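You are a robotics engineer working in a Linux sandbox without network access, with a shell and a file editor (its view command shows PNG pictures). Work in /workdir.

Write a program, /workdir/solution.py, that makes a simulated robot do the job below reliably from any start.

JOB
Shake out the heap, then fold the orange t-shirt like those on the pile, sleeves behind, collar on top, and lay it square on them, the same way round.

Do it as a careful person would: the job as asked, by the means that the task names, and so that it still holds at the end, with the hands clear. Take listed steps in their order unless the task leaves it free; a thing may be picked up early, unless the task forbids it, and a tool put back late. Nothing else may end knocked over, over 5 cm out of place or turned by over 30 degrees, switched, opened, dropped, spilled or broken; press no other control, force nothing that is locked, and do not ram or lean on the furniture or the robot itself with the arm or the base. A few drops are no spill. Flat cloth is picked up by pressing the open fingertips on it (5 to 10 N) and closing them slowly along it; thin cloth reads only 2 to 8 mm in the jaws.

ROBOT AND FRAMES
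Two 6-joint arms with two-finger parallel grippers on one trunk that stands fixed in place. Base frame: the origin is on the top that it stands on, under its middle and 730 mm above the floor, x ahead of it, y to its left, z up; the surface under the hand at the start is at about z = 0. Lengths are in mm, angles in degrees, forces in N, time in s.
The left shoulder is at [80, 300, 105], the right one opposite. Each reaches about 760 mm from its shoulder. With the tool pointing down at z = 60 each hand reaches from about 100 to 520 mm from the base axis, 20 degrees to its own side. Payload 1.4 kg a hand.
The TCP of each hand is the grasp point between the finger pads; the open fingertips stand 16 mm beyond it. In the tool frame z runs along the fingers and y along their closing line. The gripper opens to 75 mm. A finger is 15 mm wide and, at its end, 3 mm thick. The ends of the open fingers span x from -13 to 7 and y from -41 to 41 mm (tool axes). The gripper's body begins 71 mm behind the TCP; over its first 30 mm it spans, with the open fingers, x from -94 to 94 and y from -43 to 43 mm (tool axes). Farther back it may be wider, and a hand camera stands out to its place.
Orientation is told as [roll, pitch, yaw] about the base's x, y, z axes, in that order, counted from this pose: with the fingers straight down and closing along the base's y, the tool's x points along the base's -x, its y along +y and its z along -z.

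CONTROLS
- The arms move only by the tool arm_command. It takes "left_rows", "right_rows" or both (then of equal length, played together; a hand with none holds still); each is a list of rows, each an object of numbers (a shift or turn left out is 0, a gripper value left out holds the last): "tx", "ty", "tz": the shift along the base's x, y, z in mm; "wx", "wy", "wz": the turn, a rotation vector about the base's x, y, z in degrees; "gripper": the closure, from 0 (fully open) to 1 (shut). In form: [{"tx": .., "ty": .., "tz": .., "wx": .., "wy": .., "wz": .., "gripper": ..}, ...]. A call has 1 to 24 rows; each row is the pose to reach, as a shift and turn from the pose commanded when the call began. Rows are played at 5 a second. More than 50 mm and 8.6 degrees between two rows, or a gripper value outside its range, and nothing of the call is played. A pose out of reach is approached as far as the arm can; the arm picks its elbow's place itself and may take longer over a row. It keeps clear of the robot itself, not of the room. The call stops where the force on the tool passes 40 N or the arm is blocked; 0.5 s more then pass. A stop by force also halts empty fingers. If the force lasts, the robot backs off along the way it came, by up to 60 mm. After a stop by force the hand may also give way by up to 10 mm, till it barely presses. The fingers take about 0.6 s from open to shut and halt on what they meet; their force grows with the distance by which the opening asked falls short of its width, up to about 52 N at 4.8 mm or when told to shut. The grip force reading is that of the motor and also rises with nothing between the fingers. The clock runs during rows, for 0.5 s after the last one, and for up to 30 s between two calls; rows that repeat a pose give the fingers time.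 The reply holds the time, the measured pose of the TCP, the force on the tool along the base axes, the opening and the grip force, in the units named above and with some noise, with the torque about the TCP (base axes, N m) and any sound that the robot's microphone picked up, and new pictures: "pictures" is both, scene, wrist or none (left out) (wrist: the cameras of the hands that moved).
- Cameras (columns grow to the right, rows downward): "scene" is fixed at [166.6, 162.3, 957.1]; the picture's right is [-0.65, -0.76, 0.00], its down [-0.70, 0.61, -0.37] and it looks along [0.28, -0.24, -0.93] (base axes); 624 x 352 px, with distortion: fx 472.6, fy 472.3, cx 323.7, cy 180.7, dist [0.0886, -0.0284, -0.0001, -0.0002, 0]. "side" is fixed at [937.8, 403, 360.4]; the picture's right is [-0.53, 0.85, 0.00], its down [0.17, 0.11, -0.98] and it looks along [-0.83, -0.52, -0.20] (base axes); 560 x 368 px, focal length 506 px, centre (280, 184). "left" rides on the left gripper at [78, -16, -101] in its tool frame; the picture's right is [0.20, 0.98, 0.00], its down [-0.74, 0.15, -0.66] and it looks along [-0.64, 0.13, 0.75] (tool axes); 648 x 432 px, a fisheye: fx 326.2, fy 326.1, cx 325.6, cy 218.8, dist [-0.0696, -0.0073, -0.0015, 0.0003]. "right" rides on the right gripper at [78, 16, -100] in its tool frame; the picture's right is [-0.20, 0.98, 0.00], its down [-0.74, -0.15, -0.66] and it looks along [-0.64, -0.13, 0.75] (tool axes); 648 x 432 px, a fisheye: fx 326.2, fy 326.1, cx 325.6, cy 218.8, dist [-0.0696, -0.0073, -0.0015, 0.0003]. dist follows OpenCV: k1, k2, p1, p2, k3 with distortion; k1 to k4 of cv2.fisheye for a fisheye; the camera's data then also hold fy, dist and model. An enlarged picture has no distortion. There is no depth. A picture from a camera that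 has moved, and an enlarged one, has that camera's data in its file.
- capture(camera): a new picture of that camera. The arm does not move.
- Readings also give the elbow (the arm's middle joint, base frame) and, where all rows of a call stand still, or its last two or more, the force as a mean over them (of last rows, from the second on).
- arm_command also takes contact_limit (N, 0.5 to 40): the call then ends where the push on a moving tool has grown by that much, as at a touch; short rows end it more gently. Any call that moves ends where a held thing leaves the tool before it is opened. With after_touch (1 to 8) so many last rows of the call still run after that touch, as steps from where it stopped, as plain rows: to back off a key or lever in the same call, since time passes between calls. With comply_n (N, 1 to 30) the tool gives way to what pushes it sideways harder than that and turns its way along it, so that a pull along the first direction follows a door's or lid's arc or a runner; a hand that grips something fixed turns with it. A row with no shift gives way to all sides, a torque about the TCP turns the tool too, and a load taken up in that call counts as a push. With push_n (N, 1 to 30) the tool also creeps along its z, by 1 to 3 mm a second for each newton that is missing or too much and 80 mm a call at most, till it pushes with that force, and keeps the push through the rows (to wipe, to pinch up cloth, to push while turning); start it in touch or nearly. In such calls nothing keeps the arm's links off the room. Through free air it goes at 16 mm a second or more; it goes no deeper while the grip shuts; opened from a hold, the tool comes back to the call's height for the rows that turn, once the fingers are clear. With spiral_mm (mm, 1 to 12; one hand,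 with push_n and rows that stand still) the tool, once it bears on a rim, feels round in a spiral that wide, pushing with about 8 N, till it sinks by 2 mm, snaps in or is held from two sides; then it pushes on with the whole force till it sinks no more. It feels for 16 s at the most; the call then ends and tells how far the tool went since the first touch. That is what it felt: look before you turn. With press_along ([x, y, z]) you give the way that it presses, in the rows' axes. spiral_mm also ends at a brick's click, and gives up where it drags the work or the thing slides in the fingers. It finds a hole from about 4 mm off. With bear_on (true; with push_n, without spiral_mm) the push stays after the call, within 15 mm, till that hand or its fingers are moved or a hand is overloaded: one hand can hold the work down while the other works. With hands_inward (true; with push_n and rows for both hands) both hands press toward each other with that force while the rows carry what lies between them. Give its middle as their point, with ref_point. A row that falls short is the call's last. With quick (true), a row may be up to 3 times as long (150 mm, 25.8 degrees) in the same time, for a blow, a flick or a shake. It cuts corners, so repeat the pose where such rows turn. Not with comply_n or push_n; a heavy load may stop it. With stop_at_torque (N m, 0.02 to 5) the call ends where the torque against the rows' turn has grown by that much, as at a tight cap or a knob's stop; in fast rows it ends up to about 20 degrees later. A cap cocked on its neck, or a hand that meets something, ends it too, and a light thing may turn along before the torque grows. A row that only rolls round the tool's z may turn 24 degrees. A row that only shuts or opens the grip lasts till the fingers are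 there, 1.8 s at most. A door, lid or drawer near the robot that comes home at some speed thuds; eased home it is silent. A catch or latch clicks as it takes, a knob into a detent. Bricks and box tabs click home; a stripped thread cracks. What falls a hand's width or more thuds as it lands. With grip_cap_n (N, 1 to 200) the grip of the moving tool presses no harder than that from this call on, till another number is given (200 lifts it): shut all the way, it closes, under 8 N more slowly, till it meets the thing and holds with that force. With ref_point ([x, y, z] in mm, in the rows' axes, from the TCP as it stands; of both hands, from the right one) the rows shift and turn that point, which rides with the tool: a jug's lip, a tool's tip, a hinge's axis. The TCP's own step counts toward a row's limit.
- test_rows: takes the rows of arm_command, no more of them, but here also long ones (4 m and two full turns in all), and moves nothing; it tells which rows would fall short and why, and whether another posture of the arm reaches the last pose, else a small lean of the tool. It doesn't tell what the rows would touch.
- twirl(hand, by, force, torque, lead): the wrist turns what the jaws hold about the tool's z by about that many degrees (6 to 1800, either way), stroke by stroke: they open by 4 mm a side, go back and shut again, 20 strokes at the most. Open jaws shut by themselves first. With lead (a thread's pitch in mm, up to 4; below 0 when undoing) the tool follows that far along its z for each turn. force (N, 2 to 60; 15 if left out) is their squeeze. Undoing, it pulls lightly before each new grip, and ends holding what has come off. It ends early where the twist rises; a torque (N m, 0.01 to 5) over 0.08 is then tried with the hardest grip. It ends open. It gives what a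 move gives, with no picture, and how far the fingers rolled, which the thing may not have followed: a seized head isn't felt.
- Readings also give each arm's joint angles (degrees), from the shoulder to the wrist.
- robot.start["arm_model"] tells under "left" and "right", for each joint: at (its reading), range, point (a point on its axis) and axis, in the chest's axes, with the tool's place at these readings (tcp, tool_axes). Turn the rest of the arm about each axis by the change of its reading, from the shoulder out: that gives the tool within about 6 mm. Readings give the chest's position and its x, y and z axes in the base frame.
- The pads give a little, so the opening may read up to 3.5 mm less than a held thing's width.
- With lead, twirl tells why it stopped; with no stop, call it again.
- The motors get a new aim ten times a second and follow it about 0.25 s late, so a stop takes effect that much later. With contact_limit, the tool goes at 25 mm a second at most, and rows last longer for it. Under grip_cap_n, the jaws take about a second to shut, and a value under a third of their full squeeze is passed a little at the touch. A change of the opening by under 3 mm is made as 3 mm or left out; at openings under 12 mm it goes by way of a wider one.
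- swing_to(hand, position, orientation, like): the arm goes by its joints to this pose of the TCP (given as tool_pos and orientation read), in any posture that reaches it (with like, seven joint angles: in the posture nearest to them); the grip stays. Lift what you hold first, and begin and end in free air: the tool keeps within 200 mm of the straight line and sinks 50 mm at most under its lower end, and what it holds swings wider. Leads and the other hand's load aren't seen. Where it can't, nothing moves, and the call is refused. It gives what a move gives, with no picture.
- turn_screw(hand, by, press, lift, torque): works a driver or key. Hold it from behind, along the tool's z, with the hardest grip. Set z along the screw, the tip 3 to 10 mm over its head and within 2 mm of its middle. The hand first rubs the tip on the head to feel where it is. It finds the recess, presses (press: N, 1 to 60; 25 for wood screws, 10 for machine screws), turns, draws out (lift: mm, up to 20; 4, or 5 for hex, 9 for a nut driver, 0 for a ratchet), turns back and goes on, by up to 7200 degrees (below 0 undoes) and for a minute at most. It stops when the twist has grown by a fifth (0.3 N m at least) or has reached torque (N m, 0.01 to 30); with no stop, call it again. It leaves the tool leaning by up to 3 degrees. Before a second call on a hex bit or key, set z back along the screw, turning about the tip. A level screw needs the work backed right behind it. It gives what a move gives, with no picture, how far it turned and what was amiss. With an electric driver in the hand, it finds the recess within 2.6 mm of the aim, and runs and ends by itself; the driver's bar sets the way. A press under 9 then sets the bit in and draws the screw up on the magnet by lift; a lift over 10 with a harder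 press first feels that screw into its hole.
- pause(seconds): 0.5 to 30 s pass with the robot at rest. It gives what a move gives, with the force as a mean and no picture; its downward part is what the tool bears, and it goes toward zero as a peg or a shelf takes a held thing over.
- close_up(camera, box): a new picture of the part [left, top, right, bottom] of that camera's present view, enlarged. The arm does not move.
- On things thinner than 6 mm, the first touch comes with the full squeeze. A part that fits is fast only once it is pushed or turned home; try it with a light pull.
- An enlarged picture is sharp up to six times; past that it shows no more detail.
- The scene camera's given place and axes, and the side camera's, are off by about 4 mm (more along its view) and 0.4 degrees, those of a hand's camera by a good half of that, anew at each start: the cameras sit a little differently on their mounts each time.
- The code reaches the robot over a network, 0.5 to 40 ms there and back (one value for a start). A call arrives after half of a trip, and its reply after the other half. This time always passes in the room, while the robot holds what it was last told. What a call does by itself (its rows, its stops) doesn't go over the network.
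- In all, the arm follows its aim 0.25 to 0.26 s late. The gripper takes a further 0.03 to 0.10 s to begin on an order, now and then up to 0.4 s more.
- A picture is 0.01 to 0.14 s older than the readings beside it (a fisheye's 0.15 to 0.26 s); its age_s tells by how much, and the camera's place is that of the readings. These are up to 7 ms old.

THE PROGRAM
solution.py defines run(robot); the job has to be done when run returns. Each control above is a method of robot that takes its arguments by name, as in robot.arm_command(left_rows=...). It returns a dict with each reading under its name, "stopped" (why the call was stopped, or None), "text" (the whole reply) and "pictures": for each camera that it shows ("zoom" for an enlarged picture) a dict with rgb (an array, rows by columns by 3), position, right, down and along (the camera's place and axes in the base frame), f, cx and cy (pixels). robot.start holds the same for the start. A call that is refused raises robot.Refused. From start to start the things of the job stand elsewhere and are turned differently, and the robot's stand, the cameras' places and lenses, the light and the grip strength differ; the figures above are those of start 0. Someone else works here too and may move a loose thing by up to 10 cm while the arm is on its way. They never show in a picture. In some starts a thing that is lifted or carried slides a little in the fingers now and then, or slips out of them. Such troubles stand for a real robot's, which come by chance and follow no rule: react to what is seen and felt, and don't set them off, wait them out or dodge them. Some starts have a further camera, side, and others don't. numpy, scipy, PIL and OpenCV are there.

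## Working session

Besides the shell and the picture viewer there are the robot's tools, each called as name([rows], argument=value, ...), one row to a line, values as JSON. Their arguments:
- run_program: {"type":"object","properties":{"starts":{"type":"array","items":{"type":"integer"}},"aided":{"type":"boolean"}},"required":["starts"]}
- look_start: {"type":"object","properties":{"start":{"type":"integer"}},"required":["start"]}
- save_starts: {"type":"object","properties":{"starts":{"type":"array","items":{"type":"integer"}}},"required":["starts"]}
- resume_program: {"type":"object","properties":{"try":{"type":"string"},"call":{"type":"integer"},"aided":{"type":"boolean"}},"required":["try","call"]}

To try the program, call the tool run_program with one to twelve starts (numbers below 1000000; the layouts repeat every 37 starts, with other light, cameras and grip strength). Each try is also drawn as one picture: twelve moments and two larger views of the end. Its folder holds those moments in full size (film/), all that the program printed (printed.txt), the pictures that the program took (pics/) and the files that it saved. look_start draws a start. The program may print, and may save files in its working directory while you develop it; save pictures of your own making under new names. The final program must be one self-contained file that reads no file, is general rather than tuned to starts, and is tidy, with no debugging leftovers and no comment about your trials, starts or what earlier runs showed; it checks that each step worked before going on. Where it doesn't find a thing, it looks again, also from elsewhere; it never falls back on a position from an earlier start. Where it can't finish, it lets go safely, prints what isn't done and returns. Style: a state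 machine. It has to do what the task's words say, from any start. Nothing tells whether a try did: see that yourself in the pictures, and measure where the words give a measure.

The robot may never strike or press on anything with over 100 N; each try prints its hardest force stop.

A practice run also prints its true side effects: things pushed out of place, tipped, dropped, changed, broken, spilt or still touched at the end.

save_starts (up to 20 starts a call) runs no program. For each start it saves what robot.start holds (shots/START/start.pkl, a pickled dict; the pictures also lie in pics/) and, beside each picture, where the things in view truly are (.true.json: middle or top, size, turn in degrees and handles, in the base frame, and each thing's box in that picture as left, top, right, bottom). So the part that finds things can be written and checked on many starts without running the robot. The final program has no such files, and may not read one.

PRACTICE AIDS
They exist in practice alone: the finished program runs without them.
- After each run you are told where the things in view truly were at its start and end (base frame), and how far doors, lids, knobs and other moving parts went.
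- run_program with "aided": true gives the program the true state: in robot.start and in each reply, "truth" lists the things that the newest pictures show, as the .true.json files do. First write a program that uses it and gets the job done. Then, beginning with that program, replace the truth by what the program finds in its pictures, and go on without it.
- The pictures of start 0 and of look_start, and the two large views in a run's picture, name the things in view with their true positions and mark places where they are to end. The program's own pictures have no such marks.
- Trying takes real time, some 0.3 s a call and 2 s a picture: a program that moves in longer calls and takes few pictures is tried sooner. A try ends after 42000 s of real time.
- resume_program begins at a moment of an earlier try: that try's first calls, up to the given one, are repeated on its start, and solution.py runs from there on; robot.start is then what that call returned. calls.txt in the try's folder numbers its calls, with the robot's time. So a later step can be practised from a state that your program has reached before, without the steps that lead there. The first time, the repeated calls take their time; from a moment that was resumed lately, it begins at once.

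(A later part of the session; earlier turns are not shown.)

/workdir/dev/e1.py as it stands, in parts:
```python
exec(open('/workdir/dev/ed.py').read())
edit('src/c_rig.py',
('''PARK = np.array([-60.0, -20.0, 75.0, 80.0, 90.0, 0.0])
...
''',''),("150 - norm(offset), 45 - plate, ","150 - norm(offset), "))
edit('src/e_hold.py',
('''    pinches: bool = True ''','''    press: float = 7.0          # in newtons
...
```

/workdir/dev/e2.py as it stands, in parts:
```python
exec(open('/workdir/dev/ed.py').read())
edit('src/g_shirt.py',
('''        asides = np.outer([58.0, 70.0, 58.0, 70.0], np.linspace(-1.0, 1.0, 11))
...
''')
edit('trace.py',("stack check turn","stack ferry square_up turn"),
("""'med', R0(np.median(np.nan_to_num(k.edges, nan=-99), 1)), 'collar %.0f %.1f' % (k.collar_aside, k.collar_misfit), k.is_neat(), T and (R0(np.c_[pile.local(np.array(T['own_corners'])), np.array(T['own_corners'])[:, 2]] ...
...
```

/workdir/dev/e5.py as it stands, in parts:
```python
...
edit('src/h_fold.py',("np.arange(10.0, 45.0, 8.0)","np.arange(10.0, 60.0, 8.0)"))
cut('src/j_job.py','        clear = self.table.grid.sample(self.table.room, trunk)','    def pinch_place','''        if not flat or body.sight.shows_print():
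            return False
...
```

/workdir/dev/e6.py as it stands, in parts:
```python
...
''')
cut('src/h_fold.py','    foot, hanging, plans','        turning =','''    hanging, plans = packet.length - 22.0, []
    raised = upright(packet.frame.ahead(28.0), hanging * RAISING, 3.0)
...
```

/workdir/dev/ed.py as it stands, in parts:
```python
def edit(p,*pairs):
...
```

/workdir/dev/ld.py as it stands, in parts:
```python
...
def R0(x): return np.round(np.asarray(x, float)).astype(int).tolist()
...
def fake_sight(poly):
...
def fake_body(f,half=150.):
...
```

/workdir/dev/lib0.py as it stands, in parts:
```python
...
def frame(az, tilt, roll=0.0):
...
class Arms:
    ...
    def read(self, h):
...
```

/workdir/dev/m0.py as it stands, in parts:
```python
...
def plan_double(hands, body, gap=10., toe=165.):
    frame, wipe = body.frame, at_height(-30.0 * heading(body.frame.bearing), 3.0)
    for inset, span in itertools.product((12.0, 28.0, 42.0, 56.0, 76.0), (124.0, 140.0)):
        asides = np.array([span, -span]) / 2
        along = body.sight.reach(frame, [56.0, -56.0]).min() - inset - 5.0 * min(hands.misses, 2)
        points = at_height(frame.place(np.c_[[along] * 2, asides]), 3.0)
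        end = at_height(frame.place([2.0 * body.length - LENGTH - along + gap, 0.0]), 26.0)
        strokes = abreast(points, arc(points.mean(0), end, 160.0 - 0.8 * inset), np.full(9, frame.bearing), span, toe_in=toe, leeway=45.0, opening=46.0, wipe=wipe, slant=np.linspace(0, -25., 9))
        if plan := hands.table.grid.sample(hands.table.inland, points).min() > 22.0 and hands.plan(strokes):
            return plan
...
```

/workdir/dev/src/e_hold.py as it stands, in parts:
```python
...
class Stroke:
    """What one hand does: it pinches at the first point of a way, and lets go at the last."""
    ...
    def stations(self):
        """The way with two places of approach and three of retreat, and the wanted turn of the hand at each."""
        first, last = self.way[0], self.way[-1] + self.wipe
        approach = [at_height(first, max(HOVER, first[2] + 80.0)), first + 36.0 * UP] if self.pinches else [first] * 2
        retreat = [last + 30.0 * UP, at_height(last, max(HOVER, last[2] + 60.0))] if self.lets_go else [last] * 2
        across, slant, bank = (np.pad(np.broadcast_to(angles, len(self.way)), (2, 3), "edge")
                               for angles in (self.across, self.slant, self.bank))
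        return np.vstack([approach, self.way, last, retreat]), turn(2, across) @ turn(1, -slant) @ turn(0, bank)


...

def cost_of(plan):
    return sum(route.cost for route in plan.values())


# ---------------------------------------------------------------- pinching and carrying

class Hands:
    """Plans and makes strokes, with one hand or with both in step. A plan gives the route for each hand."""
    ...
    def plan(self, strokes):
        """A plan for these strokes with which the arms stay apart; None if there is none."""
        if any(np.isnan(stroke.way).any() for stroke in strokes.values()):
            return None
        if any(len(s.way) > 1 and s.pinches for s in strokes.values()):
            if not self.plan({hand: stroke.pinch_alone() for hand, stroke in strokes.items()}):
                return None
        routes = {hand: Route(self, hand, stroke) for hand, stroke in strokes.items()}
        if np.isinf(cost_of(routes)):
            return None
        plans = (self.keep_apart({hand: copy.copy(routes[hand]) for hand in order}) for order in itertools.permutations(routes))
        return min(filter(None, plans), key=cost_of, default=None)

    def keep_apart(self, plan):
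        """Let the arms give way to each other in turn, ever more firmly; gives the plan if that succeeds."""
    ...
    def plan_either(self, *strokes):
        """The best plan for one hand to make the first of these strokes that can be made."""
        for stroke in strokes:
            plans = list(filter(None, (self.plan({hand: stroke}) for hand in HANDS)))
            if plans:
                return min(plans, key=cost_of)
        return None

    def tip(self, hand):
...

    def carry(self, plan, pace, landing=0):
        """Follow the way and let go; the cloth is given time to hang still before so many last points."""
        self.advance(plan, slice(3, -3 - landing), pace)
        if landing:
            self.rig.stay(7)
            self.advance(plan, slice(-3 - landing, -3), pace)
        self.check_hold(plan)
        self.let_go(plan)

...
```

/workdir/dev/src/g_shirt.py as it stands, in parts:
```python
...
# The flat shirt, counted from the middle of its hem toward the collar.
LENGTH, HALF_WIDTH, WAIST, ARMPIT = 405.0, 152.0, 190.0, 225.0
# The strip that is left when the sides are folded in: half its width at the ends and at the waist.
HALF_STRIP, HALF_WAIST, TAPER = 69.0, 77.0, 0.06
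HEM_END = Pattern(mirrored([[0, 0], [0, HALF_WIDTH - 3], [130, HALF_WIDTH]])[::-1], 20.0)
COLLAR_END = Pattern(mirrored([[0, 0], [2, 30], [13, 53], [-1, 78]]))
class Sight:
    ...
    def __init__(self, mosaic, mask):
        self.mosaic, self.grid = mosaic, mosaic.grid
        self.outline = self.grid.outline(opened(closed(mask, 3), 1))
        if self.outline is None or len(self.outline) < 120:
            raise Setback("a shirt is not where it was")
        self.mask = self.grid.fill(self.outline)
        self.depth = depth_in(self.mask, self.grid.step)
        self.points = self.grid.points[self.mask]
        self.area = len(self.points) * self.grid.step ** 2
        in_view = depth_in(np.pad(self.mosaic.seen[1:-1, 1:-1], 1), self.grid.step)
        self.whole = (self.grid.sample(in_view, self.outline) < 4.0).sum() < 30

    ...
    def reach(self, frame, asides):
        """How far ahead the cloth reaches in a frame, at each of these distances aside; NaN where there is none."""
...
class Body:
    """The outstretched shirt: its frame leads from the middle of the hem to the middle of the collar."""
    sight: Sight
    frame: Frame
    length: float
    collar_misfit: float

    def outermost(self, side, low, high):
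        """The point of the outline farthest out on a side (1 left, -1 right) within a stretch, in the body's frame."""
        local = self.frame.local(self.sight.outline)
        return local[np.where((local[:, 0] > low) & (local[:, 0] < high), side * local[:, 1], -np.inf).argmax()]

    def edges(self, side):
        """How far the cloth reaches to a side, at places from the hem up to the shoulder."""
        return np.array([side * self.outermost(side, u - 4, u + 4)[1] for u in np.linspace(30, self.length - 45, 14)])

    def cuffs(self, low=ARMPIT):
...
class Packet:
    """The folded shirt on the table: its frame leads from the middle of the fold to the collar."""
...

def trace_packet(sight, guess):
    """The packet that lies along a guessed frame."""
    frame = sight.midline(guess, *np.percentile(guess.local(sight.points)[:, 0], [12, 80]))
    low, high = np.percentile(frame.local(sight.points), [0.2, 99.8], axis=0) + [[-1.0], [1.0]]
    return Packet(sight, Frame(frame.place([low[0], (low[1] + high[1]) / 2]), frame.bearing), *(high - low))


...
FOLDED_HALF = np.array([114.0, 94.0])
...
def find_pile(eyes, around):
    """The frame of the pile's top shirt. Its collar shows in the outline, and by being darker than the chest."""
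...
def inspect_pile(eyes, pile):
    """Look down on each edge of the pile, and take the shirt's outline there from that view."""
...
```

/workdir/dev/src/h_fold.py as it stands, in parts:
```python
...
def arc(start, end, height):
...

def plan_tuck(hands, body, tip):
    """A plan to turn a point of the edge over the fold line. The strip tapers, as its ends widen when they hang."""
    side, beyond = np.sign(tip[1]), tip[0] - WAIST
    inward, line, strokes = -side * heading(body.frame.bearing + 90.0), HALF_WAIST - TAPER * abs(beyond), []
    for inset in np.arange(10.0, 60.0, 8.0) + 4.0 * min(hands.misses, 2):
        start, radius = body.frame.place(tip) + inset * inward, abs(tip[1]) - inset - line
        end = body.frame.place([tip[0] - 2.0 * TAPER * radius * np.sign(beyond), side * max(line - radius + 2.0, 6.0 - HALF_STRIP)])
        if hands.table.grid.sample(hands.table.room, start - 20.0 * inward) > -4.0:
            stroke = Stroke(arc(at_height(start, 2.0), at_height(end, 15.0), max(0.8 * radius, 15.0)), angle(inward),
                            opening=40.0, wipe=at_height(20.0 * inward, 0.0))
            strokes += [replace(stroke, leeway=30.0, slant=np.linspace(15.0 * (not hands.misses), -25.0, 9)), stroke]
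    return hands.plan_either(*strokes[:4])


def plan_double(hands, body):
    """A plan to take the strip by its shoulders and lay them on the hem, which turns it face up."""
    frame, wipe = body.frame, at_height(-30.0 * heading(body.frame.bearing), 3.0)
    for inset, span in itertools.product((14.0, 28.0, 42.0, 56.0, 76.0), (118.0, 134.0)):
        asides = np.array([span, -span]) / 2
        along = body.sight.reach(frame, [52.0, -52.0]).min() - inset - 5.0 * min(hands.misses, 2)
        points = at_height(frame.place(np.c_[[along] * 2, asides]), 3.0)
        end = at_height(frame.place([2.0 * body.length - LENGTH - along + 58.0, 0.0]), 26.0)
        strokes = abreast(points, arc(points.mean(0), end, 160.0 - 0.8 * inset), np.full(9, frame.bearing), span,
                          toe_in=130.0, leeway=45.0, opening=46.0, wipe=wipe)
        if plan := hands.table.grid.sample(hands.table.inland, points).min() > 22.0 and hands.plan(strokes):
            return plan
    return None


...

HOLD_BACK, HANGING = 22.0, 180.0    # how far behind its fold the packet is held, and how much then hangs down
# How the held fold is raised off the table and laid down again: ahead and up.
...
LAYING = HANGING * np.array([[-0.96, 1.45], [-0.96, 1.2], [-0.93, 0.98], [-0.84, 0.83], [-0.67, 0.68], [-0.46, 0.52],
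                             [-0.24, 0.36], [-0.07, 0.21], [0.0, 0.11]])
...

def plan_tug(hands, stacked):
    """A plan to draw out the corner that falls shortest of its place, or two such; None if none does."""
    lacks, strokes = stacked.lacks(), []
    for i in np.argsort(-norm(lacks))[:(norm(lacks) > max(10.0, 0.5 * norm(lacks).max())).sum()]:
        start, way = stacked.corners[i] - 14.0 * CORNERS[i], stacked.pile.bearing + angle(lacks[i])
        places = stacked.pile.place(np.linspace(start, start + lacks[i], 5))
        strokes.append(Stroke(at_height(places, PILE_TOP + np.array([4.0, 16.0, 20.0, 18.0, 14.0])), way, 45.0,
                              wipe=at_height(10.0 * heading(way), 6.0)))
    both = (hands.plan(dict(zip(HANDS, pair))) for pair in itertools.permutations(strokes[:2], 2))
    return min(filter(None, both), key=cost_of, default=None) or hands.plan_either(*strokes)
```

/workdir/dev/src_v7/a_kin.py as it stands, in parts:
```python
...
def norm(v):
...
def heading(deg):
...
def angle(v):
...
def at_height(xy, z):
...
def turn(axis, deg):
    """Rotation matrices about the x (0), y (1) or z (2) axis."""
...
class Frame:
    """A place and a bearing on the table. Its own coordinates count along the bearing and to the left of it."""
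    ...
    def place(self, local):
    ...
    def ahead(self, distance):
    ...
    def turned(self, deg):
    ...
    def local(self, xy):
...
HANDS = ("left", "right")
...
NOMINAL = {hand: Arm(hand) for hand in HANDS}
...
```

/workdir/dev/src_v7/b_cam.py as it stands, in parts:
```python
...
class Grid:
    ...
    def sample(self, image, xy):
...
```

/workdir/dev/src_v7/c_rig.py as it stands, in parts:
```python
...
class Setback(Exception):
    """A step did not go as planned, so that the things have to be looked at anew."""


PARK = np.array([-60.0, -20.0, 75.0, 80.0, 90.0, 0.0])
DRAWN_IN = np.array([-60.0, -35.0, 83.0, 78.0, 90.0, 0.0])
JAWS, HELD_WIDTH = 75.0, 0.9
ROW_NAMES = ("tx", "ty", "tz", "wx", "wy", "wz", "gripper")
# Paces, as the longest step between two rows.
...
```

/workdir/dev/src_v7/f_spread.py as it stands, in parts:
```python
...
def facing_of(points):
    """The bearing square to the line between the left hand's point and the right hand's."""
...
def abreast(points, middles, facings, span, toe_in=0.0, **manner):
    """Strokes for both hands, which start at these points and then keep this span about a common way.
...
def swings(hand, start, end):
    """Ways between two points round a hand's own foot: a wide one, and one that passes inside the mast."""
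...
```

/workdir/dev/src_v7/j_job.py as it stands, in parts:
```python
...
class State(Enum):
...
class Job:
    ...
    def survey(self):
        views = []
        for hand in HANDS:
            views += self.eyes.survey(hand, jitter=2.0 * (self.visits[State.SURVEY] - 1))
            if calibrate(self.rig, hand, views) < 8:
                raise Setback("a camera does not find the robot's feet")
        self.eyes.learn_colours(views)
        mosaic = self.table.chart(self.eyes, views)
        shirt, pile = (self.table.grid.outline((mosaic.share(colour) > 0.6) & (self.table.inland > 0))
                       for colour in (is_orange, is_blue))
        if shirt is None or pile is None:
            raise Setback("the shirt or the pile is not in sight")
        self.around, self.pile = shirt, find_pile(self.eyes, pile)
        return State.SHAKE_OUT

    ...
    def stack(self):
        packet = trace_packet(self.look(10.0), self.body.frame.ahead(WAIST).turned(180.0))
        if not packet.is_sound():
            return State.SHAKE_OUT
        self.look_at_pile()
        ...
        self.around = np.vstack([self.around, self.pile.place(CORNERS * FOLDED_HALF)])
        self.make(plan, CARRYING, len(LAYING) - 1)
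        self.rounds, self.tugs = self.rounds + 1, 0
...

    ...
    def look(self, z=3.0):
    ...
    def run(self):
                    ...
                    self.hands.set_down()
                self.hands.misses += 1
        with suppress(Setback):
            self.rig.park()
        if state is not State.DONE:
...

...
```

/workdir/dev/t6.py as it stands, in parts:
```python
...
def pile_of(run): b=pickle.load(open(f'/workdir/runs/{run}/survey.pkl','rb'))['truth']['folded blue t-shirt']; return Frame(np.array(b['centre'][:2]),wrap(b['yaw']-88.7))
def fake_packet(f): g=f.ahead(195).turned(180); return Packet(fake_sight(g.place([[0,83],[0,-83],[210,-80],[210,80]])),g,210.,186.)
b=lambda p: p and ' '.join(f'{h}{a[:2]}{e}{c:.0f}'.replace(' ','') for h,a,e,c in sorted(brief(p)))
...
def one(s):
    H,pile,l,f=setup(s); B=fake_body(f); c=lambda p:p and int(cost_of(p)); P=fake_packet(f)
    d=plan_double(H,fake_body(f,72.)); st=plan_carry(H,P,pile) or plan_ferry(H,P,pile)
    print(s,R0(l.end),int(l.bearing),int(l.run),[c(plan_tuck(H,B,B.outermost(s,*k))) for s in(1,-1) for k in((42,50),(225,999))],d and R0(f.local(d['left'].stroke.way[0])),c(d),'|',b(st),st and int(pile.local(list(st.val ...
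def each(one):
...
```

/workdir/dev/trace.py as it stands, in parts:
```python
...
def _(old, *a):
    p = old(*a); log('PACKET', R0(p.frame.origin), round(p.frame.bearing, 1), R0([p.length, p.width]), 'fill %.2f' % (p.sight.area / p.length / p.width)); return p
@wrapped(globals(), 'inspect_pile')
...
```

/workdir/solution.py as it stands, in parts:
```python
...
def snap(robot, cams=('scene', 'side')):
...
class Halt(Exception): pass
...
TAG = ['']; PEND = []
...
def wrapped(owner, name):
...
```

```bash
cd /workdir/dev && cp -r src src_v8 && cat ed.py && cat > /tmp/e.py <<'E'
exec(open('ed.py').read())
edit('src/e_hold.py',("turn(2, across) @ turn(1, -slant) @ turn(0, bank)","turn(2, across) @ turn(0, bank) @ turn(1, -slant)"),
("""    def carry(self, plan, pace, landing=0):
        \"\"\"Follow the way and let go; the cloth is given time to hang still before so many last points.\"\"\"
""","""    def carry(self, plan, pace, landing=0):
        \"\"\"Follow the way and let go; the cloth is given time to hang still before so many last points.\"\"\"
"""))
edit('src/g_shirt.py',("""LENGTH, HALF_WIDTH, WAIST, ARMPIT = 405.0, 152.0, 190.0, 225.0
# The strip that is left when the sides are folded in: half its width at the ends and at the waist.
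HALF_STRIP, HALF_WAIST, TAPER = 69.0, 77.0, 0.06
""","""LENGTH, HALF_WIDTH, WAIST, ARMPIT = 405.0, 152.0, 185.0, 225.0
HALF_STRIP = 83.0   # how far from the middle the sides are folded in
"""),
("""    length: float
    width: float

    def is_sound""","""    length: float
    width: float
    full_length: float      # with the collar end drawn out, which often lies turned back

    def is_sound"""),
('''def trace_packet(sight, guess):
    """The packet that lies along a guessed frame."""
''','''def trace_packet(sight, body):
    """The packet into which this body has been folded."""
    guess = body.frame.ahead(WAIST).turned(180.0)
'''),
("""    return Packet(sight, Frame(frame.place([low[0], (low[1] + high[1]) / 2]), frame.bearing), *(high - low))
""","""    frame, (length, width) = Frame(frame.place([low[0], (low[1] + high[1]) / 2]), frame.bearing), high - low
    return Packet(sight, frame, length, width, max(length, body.length - body.frame.local(frame.origin)[0]))
"""))
s=open('src/h_fold.py').read()
a,b=s.index('def plan_tuck'),s.index('def plan_double')
s=s[:a]+'''def plan_tuck(hands, body, tip):
    """A plan to turn a point of the edge over the fold line."""
    side, strokes = np.sign(tip[1]), []
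    inward = -side * heading(body.frame.bearing + 90.0)
    for inset in np.arange(10.0, 60.0, 8.0) + 4.0 * min(hands.misses, 2):
        start, radius = body.frame.place(tip) + inset * inward, abs(tip[1]) - inset - HALF_STRIP
        end = body.frame.place([tip[0] + 14.0 * (tip[0] > ARMPIT), side * (HALF_STRIP - radius + 2.0)])
        if hands.table.grid.sample(hands.table.room, start - 20.0 * inward) > -4.0:
            stroke = Stroke(arc(at_height(start, 2.0), at_height(end, 15.0), max(0.8 * radius, 15.0)), angle(inward),
                            opening=40.0, wipe=at_height(20.0 * inward, 0.0))
            strokes += [replace(stroke, leeway=30.0, slant=np.linspace(15.0 * (not hands.misses), -25.0, 9)), stroke]
    return hands.plan_either(*strokes[:4])


'''+s[b:]
s=s.replace("(118.0, 134.0)","(128.0, 144.0)").replace("[52.0, -52.0]).min()","[56.0, -56.0]).min()").replace("along + 58.0","along + 36.0")
a,b=s.index('HOLD_BACK, HANGING ='),s.index('def plan_tug')
s=s[:a]+'''LANDING = 3     # the points at the end of a way to the pile that lead down onto it


def upright(frame, profile):
    """A way in the upright plane along a frame, given as how far ahead and how high its points are."""
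    return at_height(frame.place(np.multiply(profile, [1.0, 0.0])), np.transpose(profile)[1])


def plan_carry(hands, packet, pile):
    """A plan for both hands to take the packet by its sides, through all layers, and lay it on the pile.

    On the way the hands tip it, so that the collar end falls straight, and they land moving ahead, so that it trails.
    """
    hold = np.clip(packet.length - 75.0 - (packet.full_length - packet.length) / 4, 105.0, 135.0)
    sides = [packet.frame.ahead(hold).turned(deg) for deg in (-90.0, 90.0)]
    points = at_height([side.place([packet.sight.reach(side, [0.0])[0] - 26.0, 0.0]) for side in sides], 3.0)
    raised = upright(Frame(points.mean(0)[:2], facing_of(points)), [[0, 3], [10, 40], [30, 90], [50, 145]])
    laid = upright(pile.ahead(packet.full_length / 2 + 6.0 - hold), [[-85, 175], [-72, 130], [-38, 92], [0, 62]])
    way = np.vstack([raised, np.linspace(at_height(raised[-1], laid[0, 2]), laid[0], 5)[1:-1], laid])
    facings = np.interp(np.arange(len(way)), [3, 7], [facing_of(points), pile.bearing])

    def plan(slant, last_bank):
        strokes = abreast(points, way, facings, norm(points[0] - points[1]), toe_in=90.0, leeway=5.0, slant=slant,
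                          strictness=30.0, opening=66.0, press=8.0)
        for side, stroke in zip((1, -1), strokes.values()):
            stroke.bank = side * np.interp(np.arange(len(way)), [0, 3, 7, 10], [-10.0, 35.0, 40.0, last_bank])
            stroke.wipe = at_height(-30.0 * heading(stroke.across[-1]), 0.0)
        return hands.plan(strokes)

    for slant in (10.0, 20.0, 30.0, 38.0):
        if best := cheapest(plan(slant, last_bank) for last_bank in (10.0, 30.0)):
            return best
    return None


def plan_ferry(hands, packet, pile):
    """A plan for one hand to take the packet by a ridge across it and swing it round its own foot to the pile."""
    hand, hold, plans = min(HANDS, key=lambda h: norm(pile.origin - NOMINAL[h].foot[:2])), 72.0, []
    raised = upright(packet.frame.ahead(hold), [[0, 3], [0, 50], [0, 110], [0, 170], [0, 210]])
    laid = upright(pile.ahead(packet.full_length / 2 + 6.0 - hold), [[-90, 210], [-85, 160], [-35, 100], [0, 58]])
    for swing, rounds in itertools.product(swings(hand, raised[-1], laid[0]), (0.0, 360.0)):
        way = np.vstack([raised, swing, laid])
        turning = (pile.bearing + 180.0 - packet.frame.bearing) % 360.0 - rounds
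        across = packet.frame.bearing + 180.0 + np.interp(np.arange(len(way)), [4, 12], [0.0, turning])
        slant = np.interp(np.arange(len(way)), [0, 2, 13, 15], [0.0, 30.0, 30.0, 0.0])
        plans.append(hands.plan({hand: Stroke(way, across, 5.0, slant, strictness=10.0, opening=70.0, press=10.0,
                                              smooths=True)}))
    return cheapest(plans)


'''+s[b:]
s=s.replace("min(filter(None, both), key=cost_of, default=None)","cheapest(both)")
open('src/h_fold.py','w').write(s)
edit('src/e_hold.py',('''def cost_of(plan):
    return sum(route.cost for route in plan.values())
''','''def cost_of(plan):
    return sum(route.cost for route in plan.values())


def cheapest(plans):
    return min(filter(None, plans), key=cost_of, default=None)
'''),
("""        plans = (self.keep_apart({hand: copy.copy(routes[hand]) for hand in order}) for order in itertools.permutations(routes))
        return min(filter(None, plans), key=cost_of, default=None)
""","""        return cheapest(self.keep_apart({hand: copy.copy(routes[hand]) for hand in order})
                        for order in itertools.permutations(routes))
"""),
("""            plans = list(filter(None, (self.plan({hand: stroke}) for hand in HANDS)))
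            if plans:
                return min(plans, key=cost_of)
""","""            if plan := cheapest(self.plan({hand: stroke}) for hand in HANDS):
                return plan
"""))
edit('src/j_job.py',("trace_packet(self.look(10.0), self.body.frame.ahead(WAIST).turned(180.0))","trace_packet(self.look(10.0), self.body)"),("len(LAYING) - 1","LANDING"))
edit('trace.py',("R0([p.length, p.width])","R0([p.length, p.width, p.full_length])"))
edit('t6.py',("g=f.ahead(195).turned(180); return Packet(fake_sight(g.place([[0,83],[0,-83],[210,-80],[210,80]])),g,210.,186.)","g=f.ahead(185).turned(180); return Packet(fake_sight(g.place([[0,92],[0,-92],[195,-88],[195,88]])),g,195.,186.,222.)"),
("fake_body(f,72.)","fake_body(f,86.)"),(",st and int(pile.local(list(st.values())[0].stroke.way[-9])[0])",",st and [(int(np.max(r.stroke.slant)),int(np.ravel(r.stroke.bank)[-1])) for r in st.values()][0]"))
E
python3 /tmp/e.py; cd ..; time python3 dev/t6.py | sort -n
```

```text
def edit(p,*pairs):
    p='/workdir/dev/'+p; s=open(p).read()
    for a,b in pairs:
        assert a in s,(p,a); s=s.replace(a,b)
    open(p,'w').write(s)
def cut(p,a,b,new):
    p='/workdir/dev/'+p; s=open(p).read(); i=s.index(a); j=s.index(b,i) if b else len(s); open(p,'w').write(s[:i]+new+s[j:])
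0 [240, -320] 24 450 [0, 4, 0, 2] [401, 64] 11 | l(0,0)(0,0,-15)10 r(0,-20)(0,-20,0)2 (20, 10) in 31 cl 35
1 [220, -290] 18 450 [1, 4, 1, 1] [399, 64] 8 | l(0,-10)(0,-10,-15)18 r(0,-10)(0,-10,0)0 (10, 30) in 15 cl 29
2 [210, -250] 12 450 [1, 3, 0, 1] [399, 64] 8 | l(0,-10)(0,-10,0)5 r(0,-10)(0,-10,0)1 (10, 30) in 15 cl 22
3 [260, -320] 30 449 [0, 2, 0, 3] [401, 64] 9 | l(0,-10)(0,-10,-15)11 r(0,-20)(0,-10,0)4 (20, 30) in 51 cl 55
4 [200, 250] -18 450 [1, 2, 2, 1] [385, 64] 6 | l(0,-20)(0,0,-30)16 (30, 0) in 21 cl -5
5 [240, -280] 24 450 [0, 3, 0, 2] [401, 64] 9 | l(0,0)(0,0,-15)10 r(0,-20)(0,-20,0)3 (10, 30) in 33 cl 26
6 [250, -280] 30 450 [0, 3, 0, 2] [401, 64] 8 | r(0,-10)(0,-20,15)7 (30, 0) in 105 cl 30
7 [190, -260] 12 450 [2, 3, 2, 1] [357, 64] 5 | l(0,0)(0,0,-15)10 r(0,0)(0,0,0)3 (10, 10) in -27 cl 15
8 [210, -290] 18 450 [3, 3, 2, 1] [399, 64] 6 | l(0,0)(0,0,-15)10 r(0,-10)(0,-10,0)0 (10, 10) in 9 cl 21
9 [170, -20] -18 448 [3, 6, 2, 2] [399, 64] 8 | l(0,-10)(0,-10,0)1 r(0,-10)(0,-10,15)5 (10, 10) in 27 cl 40
10 [280, -390] 36 444 [4, 2, 0, 4] [400, 64] 12 | l(0,0)(0,10,-15)22 r(0,-40)(0,-20,-30)24 (30, -30) in 3 cl 26
11 [190, -260] 12 450 [2, 3, 2, 1] [371, 64] 6 | l(0,0)(0,0,-15)10 r(0,10)(0,10,0)3 (10, 30) in -3 cl 9
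12 [210, -230] 12 450 [1, 4, 0, 1] [399, 64] 9 | l(0,-10)(0,-10,0)2 r(0,-10)(0,-10,0)1 (10, 30) in 21 cl 44
13 [250, -280] 30 450 [1, 1, 1, 2] [401, 64] 5 | l(0,0)(0,0,-15)10 r(0,-10)(0,-10,15)4 (10, 30) in 61 cl 48
14 [220, -290] 18 450 [1, 4, 1, 2] [399, 64] 7 | l(0,0)(0,0,-15)17 r(0,-10)(0,-10,0)0 (10, 30) in 27 cl 26
15 [190, -220] 12 450 [1, 3, 1, 1] [385, 64] 9 | l(0,-10)(0,-10,0)2 r(0,10)(0,0,0)4 (10, 30) in -3 cl 21
16 [190, -230] 12 450 [2, 3, 2, 0] [385, 64] 8 | l(0,-10)(0,-10,0)1 r(0,10)(0,-10,0)6 (10, 10) in -3 cl 21
17 [230, -230] 24 450 [0, 3, 0, 1] [401, 64] 4 | r(0,-20)(0,-20,15)6 (30, 0) in 127 cl 51
18 [180, -200] 12 450 [1, 4, 2, 1] [357, 64] 5 | l(0,0)(0,0,0)0 r(0,10)(0,10,0)3 (10, 30) in -27 cl 15
19 [250, -260] 30 449 [0, 2, 0, 2] [401, 64] 7 | l(0,10)(0,10,-15)7 r(0,-20)(0,-20,0)3 (10, 30) in 45 cl 46
20 [200, -250] 12 450 [2, 3, 1, 1] [385, 64] 6 | l(0,-10)(0,-10,0)5 r(0,0)(0,0,0)2 (10, 30) in 3 cl 21
21 [260, -310] 30 447 [0, 3, 0, 3] [401, 64] 11 | l(0,0)(0,0,-15)10 r(0,-10)(0,-10,-15)3 (20, 30) in 45 cl 41
22 [210, -320] 18 450 [2, None, 1, 2] [385, 64] 7 | l(0,0)(0,0,-15)10 r(0,-10)(0,-10,0)2 (20, 30) in -3 cl -30
23 [200, -260] 12 450 [2, 3, 1, 1] [371, 64] 5 | l(0,0)(0,0,-15)10 r(0,-10)(0,-10,0)1 (10, 10) in -3 cl 9
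24 [230, -270] 24 450 [0, 3, 0, 2] [401, 64] 6 | l(0,0)(0,0,-15)10 r(0,-20)(0,-20,0)3 (10, 30) in 33 cl 47
25 [220, 240] -36 450 [1, 6, 1, 1] [400, 64] 4 | l(0,-20)(0,-20,0)4 (30, 0) in 13 cl 40
26 [200, -260] 18 450 [2, 3, 2, 0] [385, 64] 6 | l(0,0)(0,0,-15)10 r(0,0)(0,0,0)0 (10, 30) in -3 cl 33
27 [220, -250] 24 450 [1, 1, 1, 1] [401, 64] 5 | l(0,0)(0,0,-15)6 r(0,-10)(0,-10,15)4 (10, 10) in 27 cl 44
28 [200, -250] 18 450 [2, 2, 2, 0] [399, 64] 8 | l(0,0)(0,0,-15)10 r(0,0)(0,0,15)5 (10, 10) in 15 cl 39
29 [220, -220] 24 450 [1, 1, 0, 1] [401, 64] 5 | l(0,0)(0,0,-15)6 r(0,0)(0,0,15)4 (10, 30) in 69 cl 51
30 [230, 230] -42 450 [0, 3, 0, 1] [400, 64] 5 | l(0,-20)(0,-20,0)6 (30, 0) in 22 cl 43
31 [230, -240] 24 450 [1, 2, 0, 1] [401, 64] 5 | l(0,0)(0,0,-15)6 r(0,-10)(0,-10,0)0 (10, 30) in 33 cl 26
32 [170, 20] 18 448 [1, 3, 3, 5] [399, 64] 8 | l(0,-10)(15,20,-15)16 (30, 0) in 13 cl 3
33 [270, -330] 30 439 [0, 2, 0, 4] [401, 64] 9 | l(0,-10)(0,-10,-15)13 r(0,-20)(0,-20,0)4 (20, 10) in 63 cl 40
34 [230, -290] 30 450 [2, 2, 1, 2] [401, 64] 7 | l(0,10)(0,10,-15)11 r(0,-10)(0,-10,0)0 (10, 30) in 15 cl 9
35 [190, -250] 12 450 [2, 3, 2, 0] [371, 64] 6 | l(0,0)(0,0,-15)10 r(0,10)(0,10,0)3 (10, 30) in -15 cl 35
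36 [260, -300] 30 446 [0, 2, 0, 2] [401, 64] 7 | l(0,-10)(0,-10,-15)11 r(0,-20)(0,-20,0)2 (20, 10) in 33 cl 45
real	1m51.215s
user	3m34.306s
sys	0m3.326s
```

```bash
cd /workdir && cat dev/src/d_look.py
```

```text
# ---------------------------------------------------------------- looking

# Postures from which a hand's camera sees the marks and, between them, everything within the arm's reach.
SURVEY = np.array([
    [8, 23, 35, 67, 77, -109], [38, -10, 111, 76, 145, -95], [38, -36, 130, 76, 143, -77],
    [1, -29, 126, 70, 138, -91], [-67, -19, 118, 71, 130, -63], [-106, -26, 107, 77, 132, -107],
    [-111, -41, 99, 76, 100, 109], [-47, -30, 97, 80, 21, 108], [-25, -41, 131, 71, 23, 80],
    [-4, -17, 94, 63, 81, 106], [26, 13, 105, -2, 24, 107], [44, 4, 102, -14, 24, 104],
    [58, 13, 76, 80, 84, 93], [42, -4, 107, 78, 34, 73], [39, -17, 110, 78, 57, 28],
    [46, 23, 53, 77, 76, -49], [51, 16, 71, 60, 60, -62]], float)


def redness(tint):
    return tint[..., 0] - tint[..., 1]


def blueness(tint):
    return tint[..., 2] - tint[..., 1]


def is_table(tint):
    return (np.abs(redness(tint)) < 0.11) & (np.abs(blueness(tint)) < 0.13) & (tint[..., 1] > -0.9)


def is_orange(tint):
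    return (redness(tint) > 0.46) & (blueness(tint) < -0.1)


def is_blue(tint):
    return blueness(tint) - redness(tint) > 0.3


def disc(radius):
    return cv2.getStructuringElement(cv2.MORPH_ELLIPSE, (2 * radius + 1,) * 2)


def opened(mask, radius):
    return cv2.morphologyEx(mask.astype(np.uint8), cv2.MORPH_OPEN, disc(radius)) > 0


def closed(mask, radius):
    return cv2.morphologyEx(mask.astype(np.uint8), cv2.MORPH_CLOSE, disc(radius)) > 0


def depth_in(mask, step):
    """Distance from a mask's border, positive inside."""
    inner, outer = (cv2.distanceTransform(m.astype(np.uint8), cv2.DIST_L2, 5) for m in (mask, ~mask))
    return np.where(mask, inner - 0.5, 0.5 - outer) * step


class Mosaic:
    """Several views laid on one level patch. Colours are tints: logarithms relative to the table's colour."""

    def __init__(self, eyes, views, grid, z):
        self.grid = grid
        pictures, self.details = map(np.array, zip(*(grid.picture(eyes.rig, view, z) for view in views)))
        self.tints = np.log(pictures + 4.0) - np.array([eyes.table_colour[v.hand] for v in views])[:, None, None]
        self.seen = self.details.max(0) > 0.1
        weights = self.details ** 6 + 1e-20
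        self.tint = (self.tints * weights[..., None]).sum(0) / weights.sum(0)[..., None]

    def share(self, test):
        return (test(self.tints) * self.details ** 2).sum(0) / ((self.details ** 2).sum(0) + 1e-9) * self.seen

    def mask(self, test):
        """Where all good views agree on the colour; this leaves out what a raised thing only hides."""
        return (test(self.tints) | (self.details < 0.55 * self.details.max(0))).all(0) & self.seen


class Eyes:
    """Chooses where to look from, and takes the views."""

    def __init__(self, rig):
        self.rig, self.table_colour = rig, {}
        self.postures = rig.random.uniform([-130, -45, 35, -50, 18, -110], [160, 70, 150, 83, 162, 110], (45000, 6))
        arm = rig.arms["left"]
        balls, (origins, axes) = arm.balls(self.postures), rig.cameras["left"].place(arm, self.postures)
        high = ((balls[:, FROM_ELBOW, 2] - BALL_RADII[FROM_ELBOW]).min(1) > 175) & (origins[:, 2] > 330) & (axes[:, 2, 2] < -0.3)
        beside_mast = (np.hypot(np.maximum(balls[..., 0], 0.0), balls[..., 1]) - BALL_RADII).min(1)
        clear = (own_gap(balls) > 50) & (beside_mast > 100) & (outreach(self.postures) > 55)
        self.postures = self.postures[high & clear & (balls[..., 1].min(1) > -100)]

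    def survey(self, hand, jitter=0.0):
        postures = np.clip(SURVEY + self.rig.random.uniform(-jitter, jitter, SURVEY.shape), JOINT_LOW, JOINT_HIGH)
        return [self.rig.photograph(hand, q) for q in postures]

    def learn_colours(self, views):
        grid = Grid([[0.0, -180.0], [260.0, 180.0]], 0.0, 6.0)
        for hand in HANDS:
            pictures = [grid.picture(self.rig, view, 0.0) for view in views if view.hand == hand]
            colours = np.log(np.concatenate([rgb[detail > 0] for rgb, detail in pictures]) + 4.0)
            self.table_colour[hand] = np.median(colours - colours[:, 1:2], 0) + np.median(colours[:, 1])

    def prospects(self, points):
        """For each hand and posture and each point: the size of a pixel there, and the slope of the line of sight."""
        sizes, slopes = [], []
        for hand in HANDS:
            origins, _, margins = sighting(self.rig, hand, {hand: self.postures, OTHER[hand]: PARK}, points)
            away = points - origins[:, None]
            size = norm(away) ** 2 / -away[..., 2] / self.rig.cameras[hand].focal[0]
            sizes.append(np.where(margins > 8, size, 30.0))
            slopes.append(away[..., :2] / -away[..., 2:])
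        return np.concatenate(sizes), np.concatenate(slopes)

    def photograph(self, prospect):
        hand, posture = divmod(int(prospect), len(self.postures))
        return self.rig.photograph(HANDS[hand], self.postures[posture])

    def look(self, points, count, z=0.0):
        """Views that show edges of any direction at these points sharply, and not from behind."""
        sizes, slopes = self.prospects(at_height(points, z))
        behind = np.maximum(slopes @ heading(np.arange(0.0, 360.0, 90.0)).T, 0.0)
        blurs, chosen = (2.0 * sizes[..., None] + 8.0 * behind).reshape(len(sizes), -1), [0] * count
        for i in list(range(count)) * 2:
            others = blurs[chosen[:i] + chosen[i + 1:]].min(0, initial=60.0)
            chosen[i] = np.minimum(blurs, others).sum(1).argmin()
        return [self.photograph(prospect) for prospect in sorted(set(chosen))]

    def look_down(self, edge, outward, z):
        """A view from straight over an edge, in which what stands out shows alike at every height."""
        sizes, slopes = self.prospects(at_height(np.vstack([edge + shift * outward for shift in (-50.0, 50.0)]), z))
        return self.photograph((sizes.mean(1) + 8.0 * np.abs(slopes.mean(1) @ outward + 0.05)).argmin())


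# ---------------------------------------------------------------- the table

PILE_TOP = 50.0


class Table:
    """Where the table is free for the shirt, and how high a hand has to stay elsewhere."""

    def __init__(self):
        self.grid = Grid([[-620.0, -980.0], [900.0, 980.0]], 0.0, 6.0)
        self.bare = np.zeros(self.grid.shape, bool)
        self.heights, self.awkward_lanes = None, []
        self.inland = self.clearance = self.room = None     # distances from the edge, from things, and from anything

    def chart(self, eyes, views):
        mosaic = Mosaic(eyes, views, self.grid, 0.0)
        bare = mosaic.share(lambda tint: is_table(tint) | is_orange(tint)) > 0.3
        if self.inland is None:
            border = self.grid.outline(opened(mosaic.share(is_table) > 0.5, 3))
            if border is None:
                raise Setback("the table is not in sight")
            self.inland = depth_in(self.grid.fill(cv2.convexHull(border.astype(np.float32))[:, 0]), self.grid.step)
            self.bare = bare
        self.bare = np.where(mosaic.details.max(0) > 0.42, bare, self.bare) & (self.inland > 0)
        plates = (np.abs(np.abs(self.grid.points - [60.0, 0.0]) - [0.0, 300.0]) < [40.0, 104.0]).all(-1)
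        free = opened(closed(self.bare | plates, 2), 2)
        self.room = depth_in(free & ~plates, self.grid.step)
        self.clearance = depth_in((free | (self.inland < 20)) & ~plates, self.grid.step)
        by_pile = depth_in(opened(mosaic.share(is_blue) > 0.6, 3), self.grid.step) > -75.0
        heights = np.select([self.inland < -80, free | (self.inland < 10), by_pile], [150.0, 0.0, PILE_TOP - 4.0], 66.0)
        self.heights = cv2.dilate(heights, disc(5))
        return mosaic

    def has_changed(self, sight):
        """Whether something stands beside the shirt where the table was bare."""
        strange = sight.mosaic.mask(lambda tint: ~is_table(tint) & ~is_orange(tint)) & (sight.depth < -20.0)
        return opened(strange & (self.grid.sample(self.room, sight.grid.points) > 25.0), 6).any()
```

```bash
cd /workdir/dev && cat > /tmp/e.py <<'E'
exec(open('ed.py').read())
edit('src/c_rig.py',('''anew."""

''','''anew."""


class Lost(Setback):
    """A shirt is not where it was, so that the whole table has to be searched."""

'''))
edit('src/g_shirt.py',('raise Setback("a shirt is not where it was")','raise Lost("a shirt is not where it was")'))
edit('src/j_job.py',('''        if shirt is None or pile is None:
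            raise Setback("the shirt or the pile is not in sight")
        self.around, self.pile = shirt, find_pile(self.eyes, pile)
''','''        if shirt is None:
            raise Setback("the shirt is not in sight")
        self.around = shirt
        if not (self.pile and (np.abs(self.pile.local(shirt)) < FOLDED_HALF + 10.0).all(1).any()):
            if pile is None:
                raise Setback("the pile is not in sight")
            self.pile = find_pile(self.eyes, pile)
'''),('''                self.hands.misses += 1
''','''                self.hands.misses += 1
                state = State.SURVEY if isinstance(setback, Lost) else state
'''))
E
python3 /tmp/e.py; cat > x2.py <<'E'
CAP = 5000
@wrapped(Job, 'shake_out')
def _(old, self):
    if time.time() - SPY[0].t0 > 3300: raise Halt('slow')
    return old(self)
@wrapped(Job, 'square_up')
def _(old, self):
    TAG[0] = 'square_up'
    inspect_pile(self.eyes, self.pile); snap(SPY[0]); raise Halt('checked')
E
cd ..; python3 dev/build.py trace,x2; python3 -m pyflakes solution.py 2>/dev/null | head; timeout 500 python3 dev/tfake.py 13 flat 2>&1 | tail -5
```

```text
SETBACK fold_sides the shirt clings to a finger
BODY [190, -199] 0 len 389 k 2.0 [149, 147, 147, 147, 193, 215, 233] [149, 147, 145, 145, 143, 215, 233]
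PINCH [('r', (0, 0, 0), (0, 0, 0), 0.0)]
SETBACK fold_sides the shirt clings to a finger
```

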